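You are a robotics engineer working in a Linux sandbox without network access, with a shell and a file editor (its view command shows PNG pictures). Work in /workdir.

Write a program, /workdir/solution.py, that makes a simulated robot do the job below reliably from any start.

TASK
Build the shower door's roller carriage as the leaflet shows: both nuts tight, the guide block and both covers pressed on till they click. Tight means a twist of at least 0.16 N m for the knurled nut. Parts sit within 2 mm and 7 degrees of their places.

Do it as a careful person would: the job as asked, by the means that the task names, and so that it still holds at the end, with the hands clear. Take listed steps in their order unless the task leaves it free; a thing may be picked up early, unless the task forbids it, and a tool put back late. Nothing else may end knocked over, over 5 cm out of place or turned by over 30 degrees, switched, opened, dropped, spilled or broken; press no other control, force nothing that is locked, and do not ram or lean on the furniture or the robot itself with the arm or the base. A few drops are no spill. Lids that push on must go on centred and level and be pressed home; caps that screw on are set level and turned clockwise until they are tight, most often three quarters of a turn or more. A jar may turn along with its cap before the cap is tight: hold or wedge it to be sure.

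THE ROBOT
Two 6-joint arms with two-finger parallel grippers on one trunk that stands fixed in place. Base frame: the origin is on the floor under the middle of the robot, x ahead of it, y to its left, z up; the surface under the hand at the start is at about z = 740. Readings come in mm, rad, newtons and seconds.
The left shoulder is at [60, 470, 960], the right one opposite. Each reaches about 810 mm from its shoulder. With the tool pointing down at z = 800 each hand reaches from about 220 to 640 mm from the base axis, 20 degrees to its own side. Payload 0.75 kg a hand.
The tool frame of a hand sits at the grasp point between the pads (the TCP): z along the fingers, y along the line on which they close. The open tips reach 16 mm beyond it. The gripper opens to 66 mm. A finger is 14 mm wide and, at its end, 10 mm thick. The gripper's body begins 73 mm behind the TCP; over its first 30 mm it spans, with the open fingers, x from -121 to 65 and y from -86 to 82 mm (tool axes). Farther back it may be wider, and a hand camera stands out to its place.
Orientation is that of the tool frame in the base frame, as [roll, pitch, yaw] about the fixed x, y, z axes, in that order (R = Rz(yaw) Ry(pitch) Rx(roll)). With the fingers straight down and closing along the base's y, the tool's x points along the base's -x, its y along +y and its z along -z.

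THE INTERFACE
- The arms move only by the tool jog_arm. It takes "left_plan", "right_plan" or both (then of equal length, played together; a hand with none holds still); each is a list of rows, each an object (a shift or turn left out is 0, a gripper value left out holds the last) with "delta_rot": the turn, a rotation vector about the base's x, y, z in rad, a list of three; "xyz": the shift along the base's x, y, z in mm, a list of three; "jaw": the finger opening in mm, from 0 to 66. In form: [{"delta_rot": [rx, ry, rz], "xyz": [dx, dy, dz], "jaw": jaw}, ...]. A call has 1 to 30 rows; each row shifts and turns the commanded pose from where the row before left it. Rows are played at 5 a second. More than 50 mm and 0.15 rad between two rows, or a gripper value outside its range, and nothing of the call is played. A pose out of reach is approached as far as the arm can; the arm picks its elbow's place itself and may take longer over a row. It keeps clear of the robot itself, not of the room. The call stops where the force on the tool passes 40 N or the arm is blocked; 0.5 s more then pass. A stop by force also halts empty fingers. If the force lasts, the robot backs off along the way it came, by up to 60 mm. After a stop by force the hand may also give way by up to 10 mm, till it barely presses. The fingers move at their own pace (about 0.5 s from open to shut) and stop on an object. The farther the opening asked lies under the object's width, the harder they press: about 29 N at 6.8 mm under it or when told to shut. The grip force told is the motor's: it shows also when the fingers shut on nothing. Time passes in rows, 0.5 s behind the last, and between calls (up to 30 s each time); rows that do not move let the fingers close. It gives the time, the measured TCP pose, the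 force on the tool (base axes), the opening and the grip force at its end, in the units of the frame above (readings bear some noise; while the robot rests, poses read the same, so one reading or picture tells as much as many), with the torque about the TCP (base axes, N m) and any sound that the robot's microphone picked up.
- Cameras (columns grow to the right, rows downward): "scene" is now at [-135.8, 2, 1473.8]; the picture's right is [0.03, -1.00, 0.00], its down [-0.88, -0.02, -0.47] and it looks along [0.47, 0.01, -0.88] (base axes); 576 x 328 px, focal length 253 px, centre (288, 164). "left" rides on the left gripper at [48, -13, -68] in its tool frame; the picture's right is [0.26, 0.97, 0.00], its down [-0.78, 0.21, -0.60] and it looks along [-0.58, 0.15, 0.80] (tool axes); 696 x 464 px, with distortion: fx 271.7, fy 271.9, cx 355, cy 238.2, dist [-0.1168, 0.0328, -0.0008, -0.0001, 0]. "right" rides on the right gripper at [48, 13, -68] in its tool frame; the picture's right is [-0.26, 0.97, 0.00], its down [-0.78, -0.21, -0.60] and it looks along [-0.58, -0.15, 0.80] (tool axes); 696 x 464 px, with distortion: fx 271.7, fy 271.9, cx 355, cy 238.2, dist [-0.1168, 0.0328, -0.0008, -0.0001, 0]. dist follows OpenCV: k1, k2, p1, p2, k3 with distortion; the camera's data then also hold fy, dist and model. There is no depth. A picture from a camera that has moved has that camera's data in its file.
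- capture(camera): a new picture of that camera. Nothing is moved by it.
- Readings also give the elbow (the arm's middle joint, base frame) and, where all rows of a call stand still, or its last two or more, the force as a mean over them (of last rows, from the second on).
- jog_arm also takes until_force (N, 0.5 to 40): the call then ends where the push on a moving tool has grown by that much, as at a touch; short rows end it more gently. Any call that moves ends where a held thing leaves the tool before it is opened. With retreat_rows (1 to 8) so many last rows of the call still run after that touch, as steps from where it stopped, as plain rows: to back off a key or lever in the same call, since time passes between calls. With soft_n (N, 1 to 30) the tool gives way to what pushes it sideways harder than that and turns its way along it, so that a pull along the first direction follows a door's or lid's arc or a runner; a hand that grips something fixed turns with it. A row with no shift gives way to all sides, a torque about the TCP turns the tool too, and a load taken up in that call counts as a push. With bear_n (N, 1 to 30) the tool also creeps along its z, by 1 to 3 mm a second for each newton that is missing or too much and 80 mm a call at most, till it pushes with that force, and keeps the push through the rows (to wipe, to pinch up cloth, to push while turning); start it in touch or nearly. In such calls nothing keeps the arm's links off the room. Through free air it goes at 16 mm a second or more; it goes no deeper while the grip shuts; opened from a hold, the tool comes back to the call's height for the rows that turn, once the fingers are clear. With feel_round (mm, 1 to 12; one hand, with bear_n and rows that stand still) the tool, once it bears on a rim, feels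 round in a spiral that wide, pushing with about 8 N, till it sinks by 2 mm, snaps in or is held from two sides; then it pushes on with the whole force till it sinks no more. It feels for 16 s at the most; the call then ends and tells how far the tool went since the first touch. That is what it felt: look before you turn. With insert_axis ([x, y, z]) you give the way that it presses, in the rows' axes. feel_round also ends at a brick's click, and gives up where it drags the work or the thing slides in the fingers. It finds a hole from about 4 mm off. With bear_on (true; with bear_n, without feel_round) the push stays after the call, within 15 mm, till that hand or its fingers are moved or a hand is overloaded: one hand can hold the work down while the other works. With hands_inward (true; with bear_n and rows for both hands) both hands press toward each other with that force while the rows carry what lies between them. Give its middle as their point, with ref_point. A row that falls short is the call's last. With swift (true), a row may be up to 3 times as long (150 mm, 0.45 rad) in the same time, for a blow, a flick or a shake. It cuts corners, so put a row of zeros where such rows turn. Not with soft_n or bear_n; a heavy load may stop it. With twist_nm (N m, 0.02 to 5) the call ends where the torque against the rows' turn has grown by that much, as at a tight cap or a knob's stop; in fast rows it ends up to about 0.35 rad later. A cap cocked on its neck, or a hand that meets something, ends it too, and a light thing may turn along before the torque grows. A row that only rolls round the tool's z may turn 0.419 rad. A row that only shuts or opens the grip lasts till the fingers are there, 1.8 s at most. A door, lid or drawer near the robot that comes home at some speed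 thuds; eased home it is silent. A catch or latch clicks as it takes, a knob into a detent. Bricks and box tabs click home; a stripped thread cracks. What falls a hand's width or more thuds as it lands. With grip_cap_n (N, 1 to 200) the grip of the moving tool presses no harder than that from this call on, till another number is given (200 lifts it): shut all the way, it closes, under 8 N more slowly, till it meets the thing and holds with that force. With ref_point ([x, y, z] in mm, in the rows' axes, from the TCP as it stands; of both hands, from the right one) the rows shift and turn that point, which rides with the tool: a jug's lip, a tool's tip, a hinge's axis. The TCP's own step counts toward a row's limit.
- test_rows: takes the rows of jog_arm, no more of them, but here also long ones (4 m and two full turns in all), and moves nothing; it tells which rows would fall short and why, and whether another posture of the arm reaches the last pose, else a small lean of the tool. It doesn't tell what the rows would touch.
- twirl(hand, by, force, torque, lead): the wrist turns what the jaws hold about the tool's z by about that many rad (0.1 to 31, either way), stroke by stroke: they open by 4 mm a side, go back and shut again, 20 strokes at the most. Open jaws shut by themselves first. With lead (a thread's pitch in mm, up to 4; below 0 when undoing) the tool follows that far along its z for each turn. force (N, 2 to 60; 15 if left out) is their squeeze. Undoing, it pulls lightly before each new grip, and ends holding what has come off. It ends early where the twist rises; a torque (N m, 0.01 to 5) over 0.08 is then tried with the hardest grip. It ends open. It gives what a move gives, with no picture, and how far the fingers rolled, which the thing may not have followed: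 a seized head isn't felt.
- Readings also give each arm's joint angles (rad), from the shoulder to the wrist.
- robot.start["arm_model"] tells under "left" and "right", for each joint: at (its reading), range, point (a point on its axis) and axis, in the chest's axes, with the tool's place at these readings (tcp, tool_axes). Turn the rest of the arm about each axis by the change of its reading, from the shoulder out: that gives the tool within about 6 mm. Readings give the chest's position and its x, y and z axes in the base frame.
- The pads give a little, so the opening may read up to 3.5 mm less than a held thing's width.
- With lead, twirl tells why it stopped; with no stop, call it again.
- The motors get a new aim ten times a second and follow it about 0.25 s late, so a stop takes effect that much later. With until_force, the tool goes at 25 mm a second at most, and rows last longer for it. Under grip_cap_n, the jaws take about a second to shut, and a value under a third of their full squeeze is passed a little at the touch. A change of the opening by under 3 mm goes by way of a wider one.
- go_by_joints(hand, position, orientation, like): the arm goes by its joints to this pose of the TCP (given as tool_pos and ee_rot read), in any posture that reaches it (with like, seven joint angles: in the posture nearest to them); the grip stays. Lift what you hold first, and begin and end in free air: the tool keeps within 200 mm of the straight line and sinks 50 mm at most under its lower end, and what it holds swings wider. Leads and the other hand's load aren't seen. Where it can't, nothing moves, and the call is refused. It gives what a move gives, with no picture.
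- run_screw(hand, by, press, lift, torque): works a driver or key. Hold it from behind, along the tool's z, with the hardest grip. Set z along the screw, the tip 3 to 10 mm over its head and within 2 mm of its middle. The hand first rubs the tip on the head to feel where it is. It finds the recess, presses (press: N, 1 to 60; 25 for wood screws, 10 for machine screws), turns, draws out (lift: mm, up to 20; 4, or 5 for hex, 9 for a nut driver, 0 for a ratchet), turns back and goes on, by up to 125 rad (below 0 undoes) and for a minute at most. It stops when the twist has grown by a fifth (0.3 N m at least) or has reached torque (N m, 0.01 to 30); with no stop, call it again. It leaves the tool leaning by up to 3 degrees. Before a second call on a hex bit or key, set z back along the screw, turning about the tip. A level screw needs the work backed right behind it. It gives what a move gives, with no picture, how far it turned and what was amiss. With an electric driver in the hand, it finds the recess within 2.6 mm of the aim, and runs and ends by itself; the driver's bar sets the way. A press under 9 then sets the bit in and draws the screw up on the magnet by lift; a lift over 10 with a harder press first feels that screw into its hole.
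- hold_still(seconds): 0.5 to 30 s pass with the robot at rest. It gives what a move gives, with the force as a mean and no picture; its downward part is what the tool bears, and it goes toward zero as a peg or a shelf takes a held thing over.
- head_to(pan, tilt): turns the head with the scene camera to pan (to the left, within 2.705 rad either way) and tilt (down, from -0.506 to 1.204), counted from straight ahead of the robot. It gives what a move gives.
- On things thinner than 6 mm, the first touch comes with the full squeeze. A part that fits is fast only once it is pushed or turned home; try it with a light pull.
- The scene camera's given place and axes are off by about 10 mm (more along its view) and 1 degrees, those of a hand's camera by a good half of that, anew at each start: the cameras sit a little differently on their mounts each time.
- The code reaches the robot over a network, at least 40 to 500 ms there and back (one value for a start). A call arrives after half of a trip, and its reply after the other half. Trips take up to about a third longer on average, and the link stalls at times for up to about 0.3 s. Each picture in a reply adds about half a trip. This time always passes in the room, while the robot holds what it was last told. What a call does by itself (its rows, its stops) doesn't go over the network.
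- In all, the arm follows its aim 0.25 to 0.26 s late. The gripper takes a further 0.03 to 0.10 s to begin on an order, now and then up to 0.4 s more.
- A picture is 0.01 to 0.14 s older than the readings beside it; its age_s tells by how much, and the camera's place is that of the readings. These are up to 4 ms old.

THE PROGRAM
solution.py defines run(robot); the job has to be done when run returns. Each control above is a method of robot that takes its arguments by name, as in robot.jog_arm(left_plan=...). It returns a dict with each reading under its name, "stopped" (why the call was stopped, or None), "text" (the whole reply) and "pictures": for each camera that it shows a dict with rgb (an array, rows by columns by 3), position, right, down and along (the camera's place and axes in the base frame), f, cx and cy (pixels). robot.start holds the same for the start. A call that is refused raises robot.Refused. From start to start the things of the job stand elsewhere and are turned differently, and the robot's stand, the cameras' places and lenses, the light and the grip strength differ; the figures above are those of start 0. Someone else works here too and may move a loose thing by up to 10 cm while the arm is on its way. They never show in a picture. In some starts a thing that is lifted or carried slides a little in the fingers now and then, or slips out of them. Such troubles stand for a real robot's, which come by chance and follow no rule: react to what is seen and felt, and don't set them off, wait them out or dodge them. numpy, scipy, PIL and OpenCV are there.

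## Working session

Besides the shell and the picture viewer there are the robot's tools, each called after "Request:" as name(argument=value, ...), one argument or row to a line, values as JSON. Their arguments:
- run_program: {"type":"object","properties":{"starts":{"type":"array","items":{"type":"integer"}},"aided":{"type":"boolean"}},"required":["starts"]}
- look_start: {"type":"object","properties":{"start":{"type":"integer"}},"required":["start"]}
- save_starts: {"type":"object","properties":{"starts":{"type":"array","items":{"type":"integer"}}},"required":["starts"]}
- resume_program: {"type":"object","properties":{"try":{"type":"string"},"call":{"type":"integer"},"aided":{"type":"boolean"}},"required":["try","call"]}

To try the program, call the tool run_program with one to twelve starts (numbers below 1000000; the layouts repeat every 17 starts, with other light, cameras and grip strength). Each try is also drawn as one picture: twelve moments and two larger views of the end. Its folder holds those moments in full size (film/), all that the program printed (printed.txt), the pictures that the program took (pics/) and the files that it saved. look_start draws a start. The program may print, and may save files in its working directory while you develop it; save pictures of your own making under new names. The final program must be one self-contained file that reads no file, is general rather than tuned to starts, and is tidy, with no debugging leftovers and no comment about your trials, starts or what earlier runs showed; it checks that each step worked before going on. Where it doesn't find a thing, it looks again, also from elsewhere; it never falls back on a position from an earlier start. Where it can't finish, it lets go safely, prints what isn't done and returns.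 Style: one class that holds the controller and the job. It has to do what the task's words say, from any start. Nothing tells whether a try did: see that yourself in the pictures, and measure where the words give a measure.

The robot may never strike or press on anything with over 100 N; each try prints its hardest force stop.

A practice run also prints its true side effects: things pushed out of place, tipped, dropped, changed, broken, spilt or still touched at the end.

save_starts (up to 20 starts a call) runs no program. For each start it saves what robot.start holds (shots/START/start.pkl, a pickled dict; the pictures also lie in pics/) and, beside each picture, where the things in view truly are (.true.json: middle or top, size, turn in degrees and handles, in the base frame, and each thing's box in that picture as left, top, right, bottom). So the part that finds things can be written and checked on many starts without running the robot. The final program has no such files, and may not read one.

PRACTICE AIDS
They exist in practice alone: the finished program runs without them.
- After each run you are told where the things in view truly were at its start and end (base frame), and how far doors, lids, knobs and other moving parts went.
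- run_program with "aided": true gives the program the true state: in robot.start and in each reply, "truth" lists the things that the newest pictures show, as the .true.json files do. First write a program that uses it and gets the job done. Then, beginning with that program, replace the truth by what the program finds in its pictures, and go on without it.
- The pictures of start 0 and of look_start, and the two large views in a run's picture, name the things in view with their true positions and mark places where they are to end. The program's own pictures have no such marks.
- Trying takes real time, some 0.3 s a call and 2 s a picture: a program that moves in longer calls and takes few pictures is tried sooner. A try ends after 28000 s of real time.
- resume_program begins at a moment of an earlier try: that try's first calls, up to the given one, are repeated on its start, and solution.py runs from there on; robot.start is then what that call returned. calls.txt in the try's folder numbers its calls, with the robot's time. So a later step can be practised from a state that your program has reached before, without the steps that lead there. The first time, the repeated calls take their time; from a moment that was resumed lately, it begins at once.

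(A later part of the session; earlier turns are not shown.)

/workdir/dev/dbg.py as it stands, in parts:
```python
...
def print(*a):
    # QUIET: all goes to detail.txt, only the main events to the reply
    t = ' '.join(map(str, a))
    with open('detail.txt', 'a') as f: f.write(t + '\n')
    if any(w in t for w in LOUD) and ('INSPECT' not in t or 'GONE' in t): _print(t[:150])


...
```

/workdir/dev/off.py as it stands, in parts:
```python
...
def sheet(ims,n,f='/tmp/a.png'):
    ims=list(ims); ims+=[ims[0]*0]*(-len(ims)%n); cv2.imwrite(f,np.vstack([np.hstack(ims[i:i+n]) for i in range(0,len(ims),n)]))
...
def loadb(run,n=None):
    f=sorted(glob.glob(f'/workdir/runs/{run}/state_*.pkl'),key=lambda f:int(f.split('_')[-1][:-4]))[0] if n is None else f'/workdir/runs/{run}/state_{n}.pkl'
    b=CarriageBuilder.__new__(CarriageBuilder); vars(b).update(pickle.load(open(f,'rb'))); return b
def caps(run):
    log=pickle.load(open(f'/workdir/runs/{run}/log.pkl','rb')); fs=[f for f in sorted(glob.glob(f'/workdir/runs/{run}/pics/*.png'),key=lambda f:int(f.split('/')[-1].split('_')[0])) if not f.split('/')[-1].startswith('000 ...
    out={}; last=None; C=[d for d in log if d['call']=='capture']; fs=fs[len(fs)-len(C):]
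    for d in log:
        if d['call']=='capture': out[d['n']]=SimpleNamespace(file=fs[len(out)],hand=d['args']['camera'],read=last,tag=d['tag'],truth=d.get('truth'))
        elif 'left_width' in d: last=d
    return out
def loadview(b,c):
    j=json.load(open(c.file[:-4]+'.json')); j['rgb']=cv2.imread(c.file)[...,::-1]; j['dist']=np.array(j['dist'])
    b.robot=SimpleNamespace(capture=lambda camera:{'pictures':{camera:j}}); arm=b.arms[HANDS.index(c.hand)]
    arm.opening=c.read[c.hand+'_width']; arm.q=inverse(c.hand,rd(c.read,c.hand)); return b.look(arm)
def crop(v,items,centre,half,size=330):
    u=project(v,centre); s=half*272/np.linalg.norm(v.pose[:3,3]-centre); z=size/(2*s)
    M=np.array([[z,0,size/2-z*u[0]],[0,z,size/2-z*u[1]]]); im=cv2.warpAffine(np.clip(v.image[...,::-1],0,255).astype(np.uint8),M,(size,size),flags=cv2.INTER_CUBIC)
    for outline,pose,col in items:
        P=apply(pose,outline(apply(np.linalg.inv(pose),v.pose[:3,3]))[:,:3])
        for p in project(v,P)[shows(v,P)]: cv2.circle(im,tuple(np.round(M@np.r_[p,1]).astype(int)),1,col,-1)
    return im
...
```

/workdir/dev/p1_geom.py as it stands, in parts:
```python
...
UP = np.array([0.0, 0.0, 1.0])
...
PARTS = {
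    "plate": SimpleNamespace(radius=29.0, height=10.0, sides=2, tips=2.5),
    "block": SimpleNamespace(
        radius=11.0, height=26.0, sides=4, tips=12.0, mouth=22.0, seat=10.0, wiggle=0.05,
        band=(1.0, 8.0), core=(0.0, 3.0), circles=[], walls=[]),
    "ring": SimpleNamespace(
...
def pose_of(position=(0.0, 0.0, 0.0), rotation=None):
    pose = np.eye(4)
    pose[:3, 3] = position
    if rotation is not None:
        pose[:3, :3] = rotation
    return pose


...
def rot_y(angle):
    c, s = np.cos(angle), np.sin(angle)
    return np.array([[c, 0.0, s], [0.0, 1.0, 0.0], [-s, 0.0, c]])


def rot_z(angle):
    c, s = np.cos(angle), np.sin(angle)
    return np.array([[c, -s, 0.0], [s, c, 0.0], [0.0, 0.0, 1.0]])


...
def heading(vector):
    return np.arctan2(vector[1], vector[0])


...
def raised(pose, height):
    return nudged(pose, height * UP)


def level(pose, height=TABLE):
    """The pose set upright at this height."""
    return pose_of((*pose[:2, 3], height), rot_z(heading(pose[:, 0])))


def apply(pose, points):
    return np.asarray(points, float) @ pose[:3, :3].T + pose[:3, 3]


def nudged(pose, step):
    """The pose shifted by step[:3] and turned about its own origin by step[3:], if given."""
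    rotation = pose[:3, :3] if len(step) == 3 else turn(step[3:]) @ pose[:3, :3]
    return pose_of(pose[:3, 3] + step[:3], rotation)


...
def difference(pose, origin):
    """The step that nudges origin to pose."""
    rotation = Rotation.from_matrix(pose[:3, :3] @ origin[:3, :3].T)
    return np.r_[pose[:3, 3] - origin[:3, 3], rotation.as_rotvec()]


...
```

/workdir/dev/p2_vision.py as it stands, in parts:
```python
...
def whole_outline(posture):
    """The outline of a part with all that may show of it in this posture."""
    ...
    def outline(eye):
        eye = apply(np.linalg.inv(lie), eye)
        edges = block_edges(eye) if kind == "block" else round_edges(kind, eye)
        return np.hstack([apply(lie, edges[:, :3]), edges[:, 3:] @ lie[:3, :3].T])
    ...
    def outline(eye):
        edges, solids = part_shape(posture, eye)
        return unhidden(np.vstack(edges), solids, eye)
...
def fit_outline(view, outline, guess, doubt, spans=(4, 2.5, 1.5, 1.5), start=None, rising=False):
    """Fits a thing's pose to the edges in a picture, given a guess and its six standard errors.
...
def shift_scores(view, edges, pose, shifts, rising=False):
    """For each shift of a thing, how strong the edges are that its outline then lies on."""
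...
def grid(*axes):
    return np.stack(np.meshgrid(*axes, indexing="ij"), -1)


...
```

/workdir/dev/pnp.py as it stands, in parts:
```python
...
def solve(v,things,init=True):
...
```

```bash
cd /workdir/runs; for s in 1003 1004 1005 1006 1007 1008; do echo == $s; tac 029_start$s/detail.txt | sed '/DROP lands/q' | tac | grep -v "new parts" | cut -c1-250 | head -24; done
```

```text
== 1003
[600] DROP lands [([-57.0, -43.0, 12.0], 45), ([48.0, -4.0, 41.0], 0)]
[600] LOST nut at [ 404.35 -115.63  821.6 ] w 16.6
At 1305 s: a nut is lost.
At 1305 s: the nut is not in the right hand.
[603] checkpoint ==== nut t=1309.7
[605] stray nut [ 414.75 -100.86  740.  ]
[611] IDENTIFY [ 414.75 -100.86  740.  ] lying nut m0.42 s6 | nut m0.37 s-6 | block m0.36 s-9 | ring m0.30 s-20 [ 418.27 -105.91] 59 truth [('knurled nut', [424.0, -102.0, 752.0], 45)]
[613] stray nut [ 222.79 -137.88  740.  ]
[619] IDENTIFY [ 222.79 -137.88  740.  ] block m0.24 s-40 | cover m0.19 s-42 | ring m0.14 s-54 | lying nut m0.23 s-54 [ 213.84 -149.42] 8 truth [('grooved wheel', [311.0, -101.0, 768.0], 0)]
[622] stray nut [ 421.82 -102.3   740.  ]
[624] stray nut [ 418.34 -107.34  740.  ]
[627] stray nut [ 416.34 -106.62  740.  ]
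[627] stray nut [226.42 -74.99 740.  ]
[633] IDENTIFY [226.42 -74.99 740.  ] block m0.27 s-33 | cover m0.20 s-40 | lying nut m0.24 s-53 | nut m0.15 s-54 [215.72 -87.53] 0 truth [('grooved wheel', [311.0, -101.0, 768.0], 0)]
[636] stray nut [186.09 186.09 740.  ]
[642] IDENTIFY [186.09 186.09 740.  ] block m0.18 s-53 | cover m0.10 s-59 | ring m0.09 s-63 | lying nut m0.19 s-66 [183.72 190.88] 2 truth [('axle cover', [463.0, 230.0, 750.0], 0)]
[648] stray nut [427.26 -97.72 740.  ]
[655] stray nut [ 187.9  -180.29  740.  ]
[661] IDENTIFY [ 187.9  -180.29  740.  ] block m0.23 s-42 | cover m0.12 s-55 | ring m0.11 s-60 | nut m0.10 s-66 [ 201.69 -184.28] -0 truth [('grooved wheel', [311.0, -101.0, 768.0], 0)]
[669] stray nut [ 418.32 -105.39  740.  ]
[671] stray nut [224.74 -57.72 740.  ]
[671] stray nut [188.88 -43.86 740.  ]
[677] IDENTIFY [188.88 -43.86 740.  ] cover m0.17 s-46 | block m0.13 s-51 | lying nut m0.22 s-55 | ring m0.10 s-62 [206.8  -53.54] -0 truth [('grooved wheel', [311.0, -101.0, 768.0], 0)]
[677] stray nut [ 419.52 -107.22  740.  ]
== 1004
[148] DROP lands [([-83.0, 16.0, 15.0], 0), ([187.0, 105.0, 5.0], 0)]
[148] LOST ring at [376.43 142.89 822.02] w 9.1
At 355 s: a ring is lost.
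At 355 s: the ring is not in the left hand.
[151] checkpoint ==== ring t=360.9
[158] IDENTIFY [ 457.05 -123.52  740.  ] ring m0.90 s101 | lying ring m0.41 s2 | block m0.29 s-21 | nut m0.27 s-29 [ 456.77 -123.57] -0 truth [('spacer ring', [452.0, -120.0, 745.0], 0)]
[165] stray ring [186.6 141.9 740. ]
[171] IDENTIFY [186.6 141.9 740. ] lying ring m0.11 s-60 | cover m0.10 s-60 | block m0.09 s-65 | ring m0.07 s-67 [187.65 154.13] -3 truth [('axle cover', [267.0, 123.0, 750.0], 0)]
[176] stray ring [188.71 129.73 740.  ]
[178] stray ring [189.2  177.81 740.  ]
[184] IDENTIFY [189.2  177.81 740.  ] lying ring m0.17 s-48 | block m0.16 s-58 | ring m0.09 s-64 | cover m0.07 s-67 [183.63 188.25] 96 truth [('axle cover', [267.0, 123.0, 750.0], 0)]
[197] stray ring [ 183.62 -187.45  740.  ]
[203] IDENTIFY [ 183.62 -187.45  740.  ] lying ring m0.12 s-58 | block m0.06 s-64 | cover m0.06 s-68 | nut m0.07 s-73 [ 182.22 -196.73] -89 truth [('ball bearing', [279.0, -164.0, 747.0], 0)]
[203] stray ring [ 183.9  -273.94  740.  ]
[210] IDENTIFY [ 183.9  -273.94  740.  ] lying ring m0.11 s-61 | cover m0.09 s-62 | block m0.11 s-72 | ring m0.05 s-72 [ 185.57 -267.23] 92 truth [('ball bearing', [279.0, -164.0, 747.0], 0)]
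[220] stray ring [184.74 -39.71 740.  ]
[226] IDENTIFY [184.74 -39.71 740.  ] block m0.08 s-60 | lying ring m0.11 s-61 | ring m0.05 s-71 | cover m0.04 s-71 [188.98 -40.61] 59 truth [('ball bearing', [279.0, -164.0, 747.0], 0)]
[229] stray ring [184.86 268.3  740.  ]
[235] IDENTIFY [184.86 268.3  740.  ] cover m0.10 s-60 | lying ring m0.11 s-61 | ring m0.07 s-67 | block m0.04 s-69 [196.9  274.37] 0 truth [('ball bearing', [330.0, 288.0, 747.0], 0)]
[248] stray ring [ 182.59 -379.16  740.  ]
[254] IDENTIFY [ 182.59 -379.16  740.  ] lying ring m0.35 s-10 | block m0.32 s-18 | cover m0.13 s-46 | ring m0.14 s-52 [ 184.91 -367.03] -176 truth [('ball bearing', [279.0, -164.0, 747.0], 0)]
[256] stray ring [ 180.84 -404.74  740.  ]
[262] IDENTIFY [ 180.84 -404.74  740.  ] lying ring m0.42 s4 | block m0.22 s-39 | nut m0.19 s-44 | cover m0.14 s-47 [ 185.4  -395.03] 0 truth [('ball bearing', [279.0, -164.0, 747.0], 0)]
[270] stray ring [ 183.15 -216.14  740.  ]
== 1005
[208] DROP lands [([-69.0, 26.0, 17.0], 0), ([169.0, 147.0, 7.0], 0)]
[208] LOST bearing at [336.79 -38.8  824.68] w 18.8
At 464 s: a bearing is lost.
At 464 s: the bearing is not in the right hand.
[211] checkpoint ==== bearing t=468.6
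[218] IDENTIFY [559.14 106.53 740.  ] bearing m0.77 s149 | nut m0.53 s28 | ring m0.45 s10 | lying bearing m0.43 s10 [559.3  106.12] 0 truth [('ball bearing', [550.0, 113.0, 747.0], 0)]
[223] stray bearing [187.71 -87.26 740.  ]
[229] IDENTIFY [187.71 -87.26 740.  ] cover m0.08 s-64 | block m0.13 s-66 | ring m0.06 s-69 | nut m0.07 s-75 [ 194.45 -102.96] 0 truth [('ball bearing', [330.0, -37.0, 757.0], 0)]
[231] stray bearing [329.43 -38.16 740.  ]
[237] IDENTIFY [329.43 -38.16 740.  ] block m0.48 s18 | lying bearing m0.44 s16 | nut m0.47 s15 | bearing m0.42 s8 [339.34 -43.53] 19 truth [('ball bearing', [330.0, -37.0, 757.0], 0)]
Stopped: no hand gets at the lying bearing. Not fitted: 2 x bearing, 2 x wheel, 2 x nut, 2 x cover.
calls 238 cpu 110
== 1006
[306] DROP lands [([-60.0, -29.0, 26.0], 44), ([7.0, -192.0, 9.0], 0)]
[306] LOST wheel at [329.65 -21.03 812.91] w 46.2
At 797 s: a wheel is lost.
At 797 s: the wheel is not in the right hand.
[309] checkpoint ==== wheel t=804.5
[316] IDENTIFY [489.77  32.66 740.  ] wheel m0.83 s196 | upturned wheel m0.63 s111 | ring m0.26 s-29 | cover m0.24 s-32 [490.81  32.22] -0 truth [('grooved wheel', [486.0, 34.0, 749.0], 0)]
[321] stray wheel [322.16 -24.32 740.  ]
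[327] IDENTIFY [322.16 -24.32 740.  ] cover m0.32 s-15 | block m0.34 s-16 | ring m0.25 s-31 | nut m0.23 s-38 [303.91 -21.01] 0 truth [('grooved wheel', [320.0, -24.0, 766.0], 44)]
[347] stray wheel [317.47  -9.39 740.  ]
[378] stray wheel [ 177.45 -446.99  740.  ]
[384] IDENTIFY [ 177.45 -446.99  740.  ] block m0.36 s-6 | ring m0.21 s-25 | cover m0.14 s-32 | nut m0.15 s-33 [ 178.81 -429.13] -1 truth [('axle cover', [400.0, -177.0, 750.0], 0)]
[401] stray wheel [325.77  -8.03 740.  ]
[403] stray wheel [326.15  -2.01 740.  ]
[410] IDENTIFY [326.15  -2.01 740.  ] block m0.29 s-25 | cover m0.26 s-27 | ring m0.27 s-27 | nut m0.21 s-41 [312.3  -12.62] 49 truth [('grooved wheel', [320.0, -24.0, 766.0], 44)]
[418] stray wheel [ 184.12 -216.66  740.  ]
[424] IDENTIFY [ 184.12 -216.66  740.  ] ring m0.12 s-57 | cover m0.09 s-61 | block m0.08 s-67 | nut m0.06 s-76 [ 184.51 -220.01] 0 truth [('axle cover', [400.0, -177.0, 750.0], 0)]
[430] stray wheel [323.61 -23.76 740.  ]
Stopped: a wheel was not found. Not fitted: 2 x wheel, 2 x nut, 2 x cover.
calls 433 cpu 498
== 1007
[308] DROP lands [([-102.0, 29.0, 14.0], 38), ([-52.0, 4.0, 27.0], 0)]
[308] LOST bearing at [323.37 164.22 810.43] w 18.9
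At 723 s: a bearing is lost.
At 723 s: the bearing is not in the left hand.
[311] checkpoint ==== bearing t=728.8
[313] stray bearing [308.98 162.25 740.  ]
[319] IDENTIFY [308.98 162.25 740.  ] ring m0.49 s19 | block m0.45 s11 | lying bearing m0.42 s7 | nut m0.39 s-1 [307.79 161.51] 0 truth [('ball bearing', [309.0, 167.0, 754.0], 38)]
[321] stray bearing [294.67 154.81 740.  ]
[323] stray bearing [310.42 174.49 740.  ]
[332] IDENTIFY [306.79 165.39 740.  ] ring m0.55 s31 | lying bearing m0.44 s15 | block m0.43 s6 | nut m0.38 s-3 [308.06 161.48] 0 truth [('ball bearing', [309.0, 167.0, 754.0], 38)]
[332] RIGHT lying bearing -> lying bearing left [305.92 161.51 740.  ] yaw 0.10 lean 0.12 gap 0.7 [371. 228.] yaw 1.57 lean 0.12 gap 29.4
[334] spot lying bearing True m0.42 s1.00 [ 6.14 -4.88  0.  ] in tool [-3.94 -0.47 72.24]
[336] settle 1 [3.43 0.01 0.03] -> [-0.6   1.6  -0.54]
[338] spot lying bearing False m0.30 s1.00 [1.35 0.44 0.  ] in tool [ 5.01 -0.85 25.89]
[342] settle 4 [1.07 0.11 3.97] -> [ 1.81 -0.15  3.2 ]
[343] shut False [ 5.91  0.   25.07] tilt 7.5 w 20.5 g 2.2
At 833 s: the lying bearing is not in the left hand.
[346] checkpoint ==== bearing t=837.9
Stopped: no hand gets at the lying bearing. Not fitted: 1 x bearing, 2 x wheel, 2 x nut, 2 x cover.
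calls 347 cpu 145
== 1008
[105] DROP lands [([37.0, -24.0, 27.0], 47)]
[105] LOST block at [417.26  56.1  823.56] w 12.0
At 245 s: a block is lost.
At 245 s: the block is not in the left hand.
[108] checkpoint ==== block t=250.1
[112] stray block [425.88  58.06 750.  ]
[118] IDENTIFY [425.88  58.06 750.  ] lying block m0.46 s18 | block m0.39 s-2 | ring m0.32 s-17 | nut m0.31 s-19 [428.18  54.99] -100 truth [('guide block', [419.0, 57.0, 767.0], 47)]
Stopped: no hand gets at the lying block. Not fitted: 1 x block, 2 x ring, 2 x bearing, 2 x wheel, 2 x nut, 2 x cover.
calls 119 cpu 68
```

```bash
cd /workdir/runs; for s in 1001 1002 1003 1007; do echo == $s; grep -E "DROP|IDENT|RIGHT|====|At [0-9]" 029_start$s/detail.txt | cut -c1-170 | head -60; done | head -150
```

```text
== 1001
[53] checkpoint ==== block t=95.0
[62] DROP block on plate at [ 22.07 -19.85  83.2 ]
[65] DROP lands [([16.0, -26.0, 23.0], 0)]
At 144 s: a block is lost.
At 144 s: the block is not in the left hand.
[68] checkpoint ==== block t=149.4
[77] IDENTIFY [ 239.72 -115.2   740.  ] lying block m0.25 s-38 | block m0.22 s-45 | cover m0.15 s-48 | nut m0.18 s-50 [ 228.83 -117.45] -175 truth [('spacer ring', [347.0
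[86] IDENTIFY [385.34  23.08 750.  ] block m0.84 s106 | upturned block m0.65 s80 | lying block m0.52 s36 | ring m0.34 s-13 [385.12  23.44] -9 truth [('guide block', [380.
[108] checkpoint ==== ring t=254.3
[131] checkpoint ==== ring t=296.2
[143] DROP ring on plate at [64.89 16.42 75.55]
[146] DROP lands [([58.0, 12.0, 15.0], 0), ([-58.0, -6.0, 15.0], 0)]
At 325 s: a ring is lost.
At 325 s: the ring is not in the right hand.
[149] checkpoint ==== ring t=329.6
[157] IDENTIFY [416.53 -24.49 750.  ] ring m0.88 s98 | lying ring m0.43 s6 | nut m0.34 s-13 | block m0.34 s-16 [416.05 -24.49] 0 truth [('spacer ring', [412.0, -17.0, 755
[177] checkpoint ==== bearing t=390.5
[198] checkpoint ==== bearing t=431.7
[207] DROP bearing on plate at [-59.67  -2.9   77.14]
[210] DROP lands [([-59.0, -6.0, 27.0], 0), ([-148.0, -47.0, 7.0], 0)]
At 455 s: a bearing is lost.
At 455 s: the bearing is not in the left hand.
[213] checkpoint ==== bearing t=460.0
[221] IDENTIFY [388.3  189.22 740.  ] bearing m0.83 s174 | nut m0.56 s36 | ring m0.53 s27 | block m0.43 s8 [388.32 188.94] 0 truth [('ball bearing', [381.0, 195.0, 747.0]
[240] checkpoint ==== wheel t=521.9
[250] DROP wheel on plate at [42.67 -9.6  75.48]
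[253] DROP lands [([19.0, -63.0, 28.0], 90), ([79.0, 100.0, 9.0], 0)]
At 549 s: a wheel is lost.
At 549 s: the wheel is not in the right hand.
[256] checkpoint ==== wheel t=554.1
[263] IDENTIFY [500.61 -57.6  740.  ] wheel m0.88 s220 | upturned wheel m0.67 s126 | cover m0.28 s-24 | ring m0.23 s-36 [499.91 -57.64] -0 truth [('grooved wheel', [496.0
[272] IDENTIFY [355.46  37.49 740.  ] lying wheel m0.50 s50 | block m0.35 s-11 | ring m0.27 s-26 | nut m0.27 s-28 [349.22  28.67] 145 truth [('grooved wheel', [343.0, 34.
[272] RIGHT lying wheel -> wheel left [349.22  28.67 740.  ] yaw -2.76 lean -0.60 gap 3.2 [298.04 132.  ] yaw -1.31 lean 0.84 gap 11.0
[287] checkpoint ==== wheel t=666.1
[293] IDENTIFY [299.2  130.29 740.  ] upturned wheel m0.85 s212 | wheel m0.70 s137 | block m0.36 s-9 | cover m0.33 s-14 [298.62 129.23] -130 truth [('grooved wheel', [292
[293] RIGHT upturned wheel -> lying wheel left [298.62 129.23 740.  ] yaw -0.52 lean -0.60 gap 16.7 [322.04 180.  ] yaw -1.57 lean 0.84 gap 19.6
[308] checkpoint ==== wheel t=721.4
[308] RIGHT lying wheel -> wheel right [323.03 178.48 740.  ] yaw -0.45 lean 0.72 gap 8.5 [286.04 108.  ] yaw -2.36 lean -0.66 gap 6.8
[325] checkpoint ==== wheel t=762.8
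[332] IDENTIFY [288.04 109.15 740.  ] wheel m0.85 s199 | upturned wheel m0.63 s105 | block m0.28 s-29 | nut m0.24 s-36 [290.07 111.32] 113 truth [('grooved wheel', [284.0
[356] checkpoint ==== wheel t=842.6
[371] checkpoint ==== wheel t=874.4
[377] IDENTIFY [ 490.92 -131.02  740.  ] wheel m0.88 s217 | upturned wheel m0.64 s115 | ring m0.24 s-33 | nut m0.24 s-36 [ 491.98 -131.45] 38 truth [('grooved wheel', [48
[395] checkpoint ==== nut t=940.1
[527] checkpoint ==== nut t=1188.6
[543] checkpoint ==== nut t=1223.6
[552] DROP nut on plate at [-57.85  24.26  76.26]
[555] DROP lands [([-70.0, 84.0, 7.0], 180), ([46.0, -5.0, 41.0], 0)]
At 1244 s: a nut is lost.
At 1244 s: the nut is not in the left hand.
[558] checkpoint ==== nut t=1249.0
[566] IDENTIFY [505.06  86.49 740.  ] upturned nut m0.74 s120 | nut m0.64 s52 | ring m0.40 s-0 | lying nut m0.40 s-1 [505.61  86.06] -0 truth [('knurled nut', [499.0, 94.
[566] RIGHT upturned nut -> lying nut left [505.61  86.06 740.  ] yaw 2.09 lean -0.60 gap 15.9 [454.04 180.  ] yaw -1.57 lean 0.84 gap 13.7
[581] checkpoint ==== nut t=1305.9
[581] RIGHT lying nut -> nut left [455.71 180.36 740.  ] yaw -1.57 lean -0.48 gap 6.7 [466.04 216.  ] yaw -1.05 lean 0.84 gap 13.7
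[595] checkpoint ==== nut t=1335.1
[601] IDENTIFY [466.78 215.29 740.  ] nut m0.87 s105 | upturned nut m0.40 s1 | bearing m0.38 s-7 | block m0.33 s-14 [466.89 218.97] -92 truth [('knurled nut', [459.0, 226
[720] checkpoint ==== cover t=1581.9
[734] checkpoint ==== cover t=1614.7
[743] DROP cover on plate at [-59.91  44.72  78.36]
== 1002
[53] checkpoint ==== block t=101.7
[64] DROP block on plate at [-54.82 -46.52  79.53]
[67] DROP lands [([-38.0, -50.0, 13.0], 0)]
At 162 s: a block is lost.
At 162 s: the block is not in the right hand.
[70] checkpoint ==== block t=167.6
[79] IDENTIFY [410.81   5.28 740.  ] block m0.86 s113 | upturned block m0.67 s85 | lying block m0.49 s25 | nut m0.31 s-21 [410.44   4.73] 9 truth [('guide block', [404.0,
[98] checkpoint ==== ring t=238.9
[121] checkpoint ==== ring t=285.8
[133] DROP ring on plate at [-87.18  -8.91  78.7 ]
[136] DROP lands [([-105.0, -13.0, 5.0], 0), ([57.0, 6.0, 15.0], 0)]
At 314 s: a ring is lost.
At 314 s: the ring is not in the right hand.
[139] checkpoint ==== ring t=320.3
[147] IDENTIFY [382.44 -67.67 740.  ] ring m0.91 s104 | lying ring m0.47 s14 | block m0.34 s-13 | nut m0.30 s-22 [382.86 -67.6 ] -0 truth [('spacer ring', [378.0, -63.0, 
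[170] checkpoint ==== bearing t=386.6
[192] checkpoint ==== bearing t=429.5
[202] DROP bearing on plate at [-88.11 -18.93  79.64]
[205] DROP lands [([-226.0, -33.0, 7.0], 180), ([57.0, 7.0, 27.0], 0)]
At 457 s: a bearing is lost.
At 457 s: the bearing is not in the right hand.
[208] checkpoint ==== bearing t=462.1
[216] IDENTIFY [ 424.02 -183.27  740.  ] bearing m0.88 s195 | nut m0.51 s25 | ring m0.46 s13 | block m0.45 s11 [ 423.66 -183.16] -0 truth [('ball bearing', [420.0, -179.0
[238] checkpoint ==== wheel t=528.8
[259] checkpoint ==== wheel t=566.7
[274] checkpoint ==== wheel t=599.7
[284] DROP wheel on plate at [ 20.57 -46.74  85.62]
[287] DROP lands [([73.0, -108.0, 9.0], 180), ([-47.0, 6.0, 28.0], 0)]
At 622 s: a wheel is lost.
At 622 s: the wheel is not in the left hand.
[290] checkpoint ==== wheel t=627.8
[298] IDENTIFY [448.69 123.61 740.  ] upturned wheel m0.87 s221 | wheel m0.70 s134 | block m0.38 s-3 | cover m0.35 s-10 [449.06 123.9 ] 0 truth [('grooved wheel', [442.0,
[298] RIGHT upturned wheel -> lying wheel left [449.06 123.9  740.  ] yaw -1.05 lean 0.84 gap 11.4 [431. 204.] yaw 1.57 lean -0.66 gap 23.8
[314] checkpoint ==== wheel t=697.2
[314] RIGHT lying wheel -> wheel left [431.81 202.81 740.  ] yaw 1.57 lean 0.72 gap 19.2 [467. 252.] yaw 1.05 lean -0.66 gap 6.8
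[329] checkpoint ==== wheel t=729.2
[336] IDENTIFY [469.57 251.01 740.  ] wheel m0.91 s232 | upturned wheel m0.68 s133 | cover m0.22 s-36 | nut m0.23 s-38 [465.03 248.79] -148 truth [('grooved wheel', [457.
[356] checkpoint ==== nut t=803.3
[365] DROP nut on plate at [ 51.52 -43.34  75.82]
[368] DROP lands [([56.0, -45.0, 14.0], 90), ([-204.0, 97.0, 7.0], 0)]
At 826 s: a nut is lost.
At 826 s: the nut is not in the left hand.
[371] checkpoint ==== nut t=831.5
[378] IDENTIFY [ 288.5  -181.47  740.  ] nut m0.93 s117 | upturned nut m0.42 s6 | block m0.38 s-6 | cover m0.33 s-13 [ 288.56 -182.6 ] 0 truth [('knurled nut', [285.0, -1
[387] IDENTIFY [390.86  96.57 740.  ] lying nut m0.79 s124 | ring m0.54 s28 | upturned nut m0.42 s8 | nut m0.43 s6 [390.37  96.21] 9 truth [('knurled nut', [383.0, 101.0,
[387] RIGHT lying nut -> nut left [390.37  96.21 740.  ] yaw 1.01 lean -0.48 gap 15.5 [431. 144.] yaw -1.05 lean 0.84 gap 13.7
[404] checkpoint ==== nut t=926.6
[410] IDENTIFY [428.88 143.7  740.  ] nut m0.92 s115 | upturned nut m0.41 s3 | bearing m0.38 s-7 | block m0.36 s-9 [428.81 147.05] -101 truth [('knurled nut', [421.0, 152
[528] checkpoint ==== nut t=1177.5
[646] checkpoint ==== cover t=1415.5
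[658] DROP cover on plate at [49.36 34.   71.42]
[661] DROP lands [([-98.0, -102.0, 10.0], 0), ([390.0, 332.0, -730.0], 180)]
At 1456 s: a cover is lost.
At 1456 s: the cover is not in the left hand.
[664] checkpoint ==== cover t=1462.4
[671] IDENTIFY [469.77 -49.26 740.  ] cover m0.90 s98 | block m0.49 s20 | upturned cover m0.45 s8 | ring m0.41 s3 [469.37 -49.09] 0 truth [('axle cover', [464.0, -44.0, 7
[684] IDENTIFY [183.95 110.64 740.  ] upturned cover m0.10 s-45 | lying cover m0.17 s-47 | cover m0.06 s-67 | nut m0.08 s-70 [198.28 120.95] 0 truth [('ball bearing', [33
[693] IDENTIFY [181.79  40.3  740.  ] upturned cover m0.07 s-50 | lying cover m0.10 s-58 | block m0.07 s-62 | cover m0.04 s-72 [187.42  22.46] 0 truth [('ball bearing', [
[702] IDENTIFY [184.95  83.8  740.  ] upturned cover m0.10 s-45 | lying cover m0.12 s-57 | cover m0.07 s-65 | block m0.04 s-68 [198.15  96.7 ] -0 truth [('ball bearing', 
[709] IDENTIFY [193.96  -2.72 740.  ] lying cover m0.13 s-52 | upturned cover m0.05 s-53 | block m0.06 s-64 | cover m0.07 s-65 [193.93   4.35] 149 truth [('carriage plate
== 1003
[53] checkpoint ==== block t=92.6
[63] DROP block on plate at [ -3.08 -28.95  76.13]
[66] DROP lands [([-46.0, -112.0, 13.0], 0)]
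At 145 s: a block is lost.
At 145 s: the block is not in the right hand.
[69] checkpoint ==== block t=149.3
[77] IDENTIFY [441.17 -32.23 740.  ] block m0.82 s102 | upturned block m0.63 s74 | lying block m0.57 s43 | nut m0.36 s-9 [439.6  -32.79] 10 truth [('guide block', [443.0,
[98] checkpoint ==== ring t=208.8
[120] checkpoint ==== ring t=247.4
[134] checkpoint ==== ring t=275.9
[143] DROP ring on plate at [-74.01 -17.14  78.89]
[146] DROP lands [([-79.0, -19.0, 15.0], 0), ([49.0, -2.0, 15.0], 0)]
At 295 s: a ring is lost.
At 295 s: the ring is not in the right hand.
[149] checkpoint ==== ring t=299.6
[159] IDENTIFY [ 227.   -139.08  740.  ] block m0.29 s-27 | lying ring m0.23 s-35 | cover m0.22 s-35 | nut m0.20 s-43 [ 214.72 -150.95] -0 truth [('spacer ring', [314.0, 
[173] IDENTIFY [ 434.32 -131.42  750.  ] ring m0.91 s103 | lying ring m0.42 s5 | block m0.34 s-11 | nut m0.29 s-24 [ 434.24 -130.83] 0 truth [('spacer ring', [439.0, -128
[194] checkpoint ==== bearing t=410.3
[203] DROP bearing on plate at [-16.53 -32.87  80.25]
[206] DROP lands [([-142.0, -124.0, 7.0], 0), ([84.0, -159.0, 7.0], 0)]
At 430 s: a bearing is lost.
At 430 s: the bearing is not in the right hand.
[209] checkpoint ==== bearing t=435.2
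[216] IDENTIFY [336.36  57.97 740.  ] bearing m0.87 s188 | nut m0.53 s28 | ring m0.49 s17 | block m0.44 s10 [336.25  57.91] -0 truth [('ball bearing', [339.0, 60.0, 747.0
[225] IDENTIFY [533.11 -61.1  740.  ] bearing m0.88 s192 | nut m0.50 s22 | block m0.43 s8 | ring m0.43 s5 [533.73 -59.6 ] -0 truth [('ball bearing', [536.0, -57.0, 747.0]
[243] checkpoint ==== bearing t=527.0
[250] IDENTIFY [317.8   -2.25 740.  ] bearing m0.87 s191 | nut m0.50 s23 | ring m0.45 s10 | lying bearing m0.42 s10 [318.09  -2.62] -61 truth [('ball bearing', [322.0, -1
```

```bash
cd /workdir/dev; export OMP_NUM_THREADS=1; cat > t28.py <<'E'
from off import *
CASES=[('029_start1003',603,611,'nut'),('029_start1005',211,237,'bearing'),('029_start1006',309,327,'wheel'),('029_start1007',311,319,'bearing'),('029_start1008',108,118,'block'),('029_start1001',256,272,'wheel')]
def load(run,st,n):
    b=loadb(run,st); C=caps(run); ns=sorted(k for k in C if k<=n)[-3:]
    return b,[loadview(b,C[k]) for k in ns],np.array([float(x) for x in C[ns[-1]].tag.split('|')[1:]]),C[ns[-1]].truth
if __name__=='__main__':
    ims=[]
    for run,st,n,kind in CASES:
        b,V,spot,T=load(run,st,n)
        ims+=[crop(v,[],spot+10*UP,55,300) for v in V]
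    sheet(ims,6)
E
python3 t28.py
```

```text
(no output)
```

View /tmp/a.png

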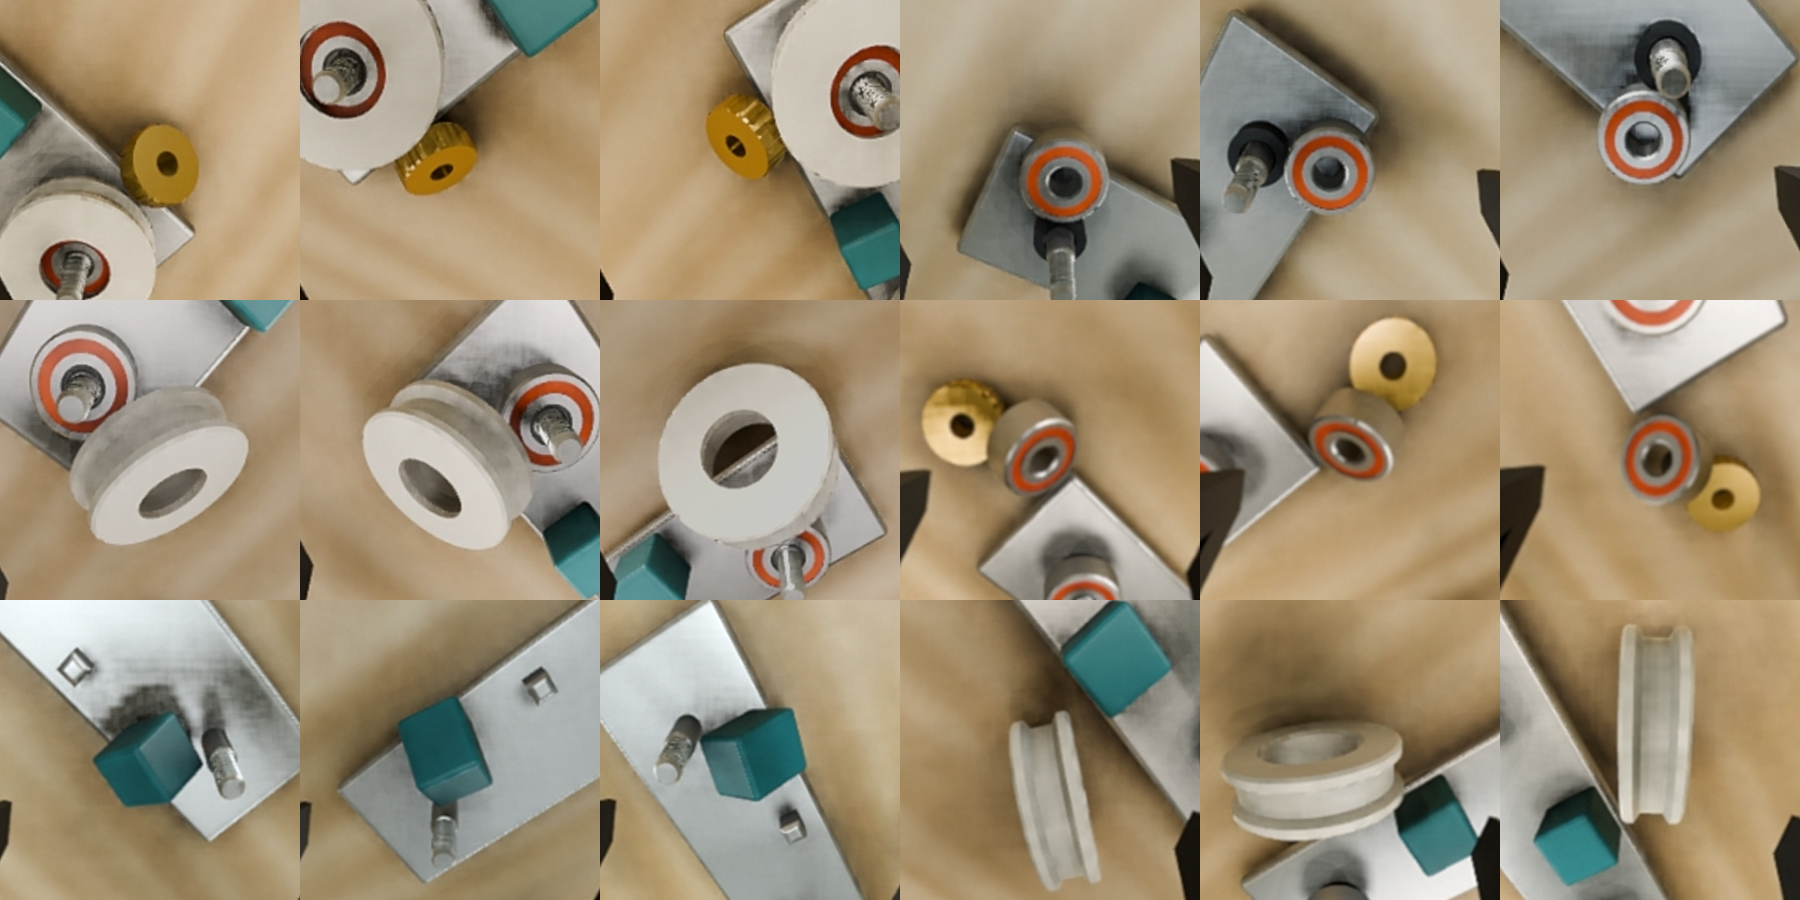

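```bash
cd /workdir/dev; export OMP_NUM_THREADS=1; cat > t29.py <<'E'
from t28 import *
def toppled2(kind,tilt):
    part=PARTS[kind]; height=part.height*abs(np.cos(tilt))+2*part.radius*np.sin(tilt)
    lie=raised(pose_of(rotation=rot_y(tilt)),height/2)
    return SimpleNamespace(radius=part.radius+1,height=height,sides=2,tips=5,lie=lie@pose_of(-part.height/2*UP))
def fit_together(views,outline,pose,doubt):
    prior=np.diag(np.square(doubt)**-1.)
    for span in (5,4,3,2,2):
        fits=[fit_outline(v,outline,pose,doubt,(span,)) for v in views]
        pose=nudged(pose,np.linalg.solve(prior+sum(f.information for f in fits),sum((f.information+prior)@difference(f.pose,pose) for f in fits)))
    return pose
def search(views,kind,spot,TS,keep=16):
    part=PARTS[kind]; reach=9+part.radius/2; steps=np.arange(-reach,reach+.1,1.3); H=[]
    shifts=grid(steps,steps,np.arange(-2,11,3.)).reshape(-1,3); outline=whole_outline(kind)
    for t in np.radians(TS):
        sh=toppled2(kind,t)
        for yaw in np.arange(0,6.28,2*np.pi/int(8+12*np.sin(t))):
            g=level(spot)@pose_of(rotation=rot_z(yaw))@sh.lie
            sc=sum(shift_scores(v,outline(apply(np.linalg.inv(g),v.pose[:3,3])),g,shifts) for v in views)
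            H.append((sc.max(),nudged(g,shifts[sc.argmax()])))
    H.sort(key=lambda h:-h[0]); out=[]
    for rank,(sc,g) in enumerate(H[:keep]):
        p=fit_together(views,outline,g,(3,3,3,.15,.15,.15))
        fits=[fit_outline(v,outline,p,(1,1,1,.002,.002,.002),(2.5,1.5,1.5)) for v in views]
        pts=sum(f.points for f in fits)+1.; m=sum(f.match*f.points for f in fits)/pts
        out.append(((m-.4)*pts,m,rank,sc,p))
    return sorted(out,key=lambda o:-o[0])
if __name__=='__main__':
    ims=[]
    for run,st,n,kind in CASES:
        b,V,spot,T=load(run,st,n); t0=time.time()
        O=search(V,kind,pose_of(spot),(0,20,40,60,80,100,120,140,160,180)[:5 if kind in('ring','bearing','block') else 10])
        print(run,kind,'%.0fs'%(time.time()-t0),[(t['centre'],t['tilt']) for t in T if kind in t['name']])
        for s,m,rank,sc,p in O[:5]: print('   s%.0f m%.2f rank %d sc %.2f'%(s,m,rank,sc),apply(p,PARTS[kind].height/2*UP),'tilt %.0f az %.0f'%(np.degrees(np.arccos(p[2,2])),np.degrees(heading(p[:,2]))))
        ims+=[crop(v,[(whole_outline(kind),O[0][4],(0,0,255))],spot+10*UP,55,300) for v in V]
    sheet(ims,6)
E
python3 t29.py
```

```text
029_start1003 nut 45s [([424.0, -102.0, 752.0], 45), ([312.0, -101.0, 781.0], 0)]
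   s102 m0.82 rank 2 sc 4.74 [ 419.15 -105.44  751.99] tilt 46 az 67
   s101 m0.82 rank 1 sc 5.13 [ 419.14 -105.45  751.99] tilt 46 az 67
   s101 m0.82 rank 6 sc 4.37 [ 419.15 -105.44  751.98] tilt 46 az 67
   s100 m0.81 rank 0 sc 5.67 [ 419.18 -105.44  751.98] tilt 46 az 67
   s100 m0.81 rank 3 sc 4.64 [ 419.17 -105.43  752.  ] tilt 46 az 67
029_start1005 bearing 31s [([550.0, 113.0, 747.0], 0), ([330.0, -37.0, 757.0], 0)]
   s163 m0.81 rank 6 sc 6.17 [336.49 -41.13 757.19] tilt 2 az 31
   s163 m0.80 rank 4 sc 6.20 [336.52 -41.16 757.22] tilt 2 az 40
   s161 m0.80 rank 1 sc 6.23 [336.48 -41.12 757.22] tilt 2 az 30
   s161 m0.80 rank 3 sc 6.21 [336.51 -41.11 757.2 ] tilt 2 az 28
   s161 m0.80 rank 5 sc 6.18 [336.48 -41.13 757.2 ] tilt 2 az 31
029_start1006 wheel 118s [([486.0, 34.0, 749.0], 0), ([320.0, -24.0, 766.0], 44)]
   s155 m0.71 rank 0 sc 3.19 [324.58 -24.82 766.32] tilt 44 az -12
   s145 m0.69 rank 2 sc 3.03 [324.59 -24.66 766.  ] tilt 44 az -11
   s-7 m0.38 rank 1 sc 3.13 [324.44 -24.04 765.03] tilt 17 az -85
   s-10 m0.38 rank 15 sc 2.89 [326.   -24.5  761.34] tilt 26 az -12
   s-11 m0.37 rank 4 sc 2.96 [322.66 -23.98 761.62] tilt 162 az 155
029_start1007 bearing 27s [([309.0, 167.0, 754.0], 38), ([286.0, 116.0, 767.0], 0)]
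   s126 m0.71 rank 0 sc 5.54 [305.56 167.61 753.91] tilt 41 az -73
   s122 m0.70 rank 1 sc 5.31 [305.54 167.57 753.91] tilt 41 az -73
   s120 m0.69 rank 3 sc 5.09 [305.65 167.7  753.81] tilt 41 az -74
   s54 m0.53 rank 5 sc 4.93 [305.74 167.34 751.43] tilt 31 az -66
   s53 m0.53 rank 7 sc 4.74 [305.79 167.33 751.48] tilt 31 az -68
029_start1008 block 11s [([419.0, 57.0, 767.0], 47)]
   s99 m0.81 rank 4 sc 3.92 [424.54  57.52 766.34] tilt 49 az -8
   s98 m0.80 rank 7 sc 3.81 [424.53  57.53 766.31] tilt 49 az -8
   s96 m0.80 rank 2 sc 4.09 [424.55  57.56 766.28] tilt 49 az -7
   s93 m0.78 rank 1 sc 4.71 [424.18  57.58 766.36] tilt 43 az -8
   s51 m0.61 rank 0 sc 5.12 [425.4   57.44 765.96] tilt 41 az 171
029_start1001 wheel 106s [([496.0, -49.0, 749.0], 0), ([343.0, 34.0, 768.0], 90)]
   s18 m0.44 rank 0 sc 3.06 [346.89  29.12 769.6 ] tilt 95 az -37
   s-28 m0.35 rank 1 sc 2.69 [349.26  27.9  766.93] tilt 85 az -37
   s-62 m0.26 rank 4 sc 2.55 [378.5   14.52 779.76] tilt 99 az -150
   s-75 m0.26 rank 3 sc 2.56 [378.71  15.53 764.58] tilt 100 az -134
   s-77 m0.26 rank 8 sc 2.48 [354.58  26.15 768.1 ] tilt 102 az 151
```

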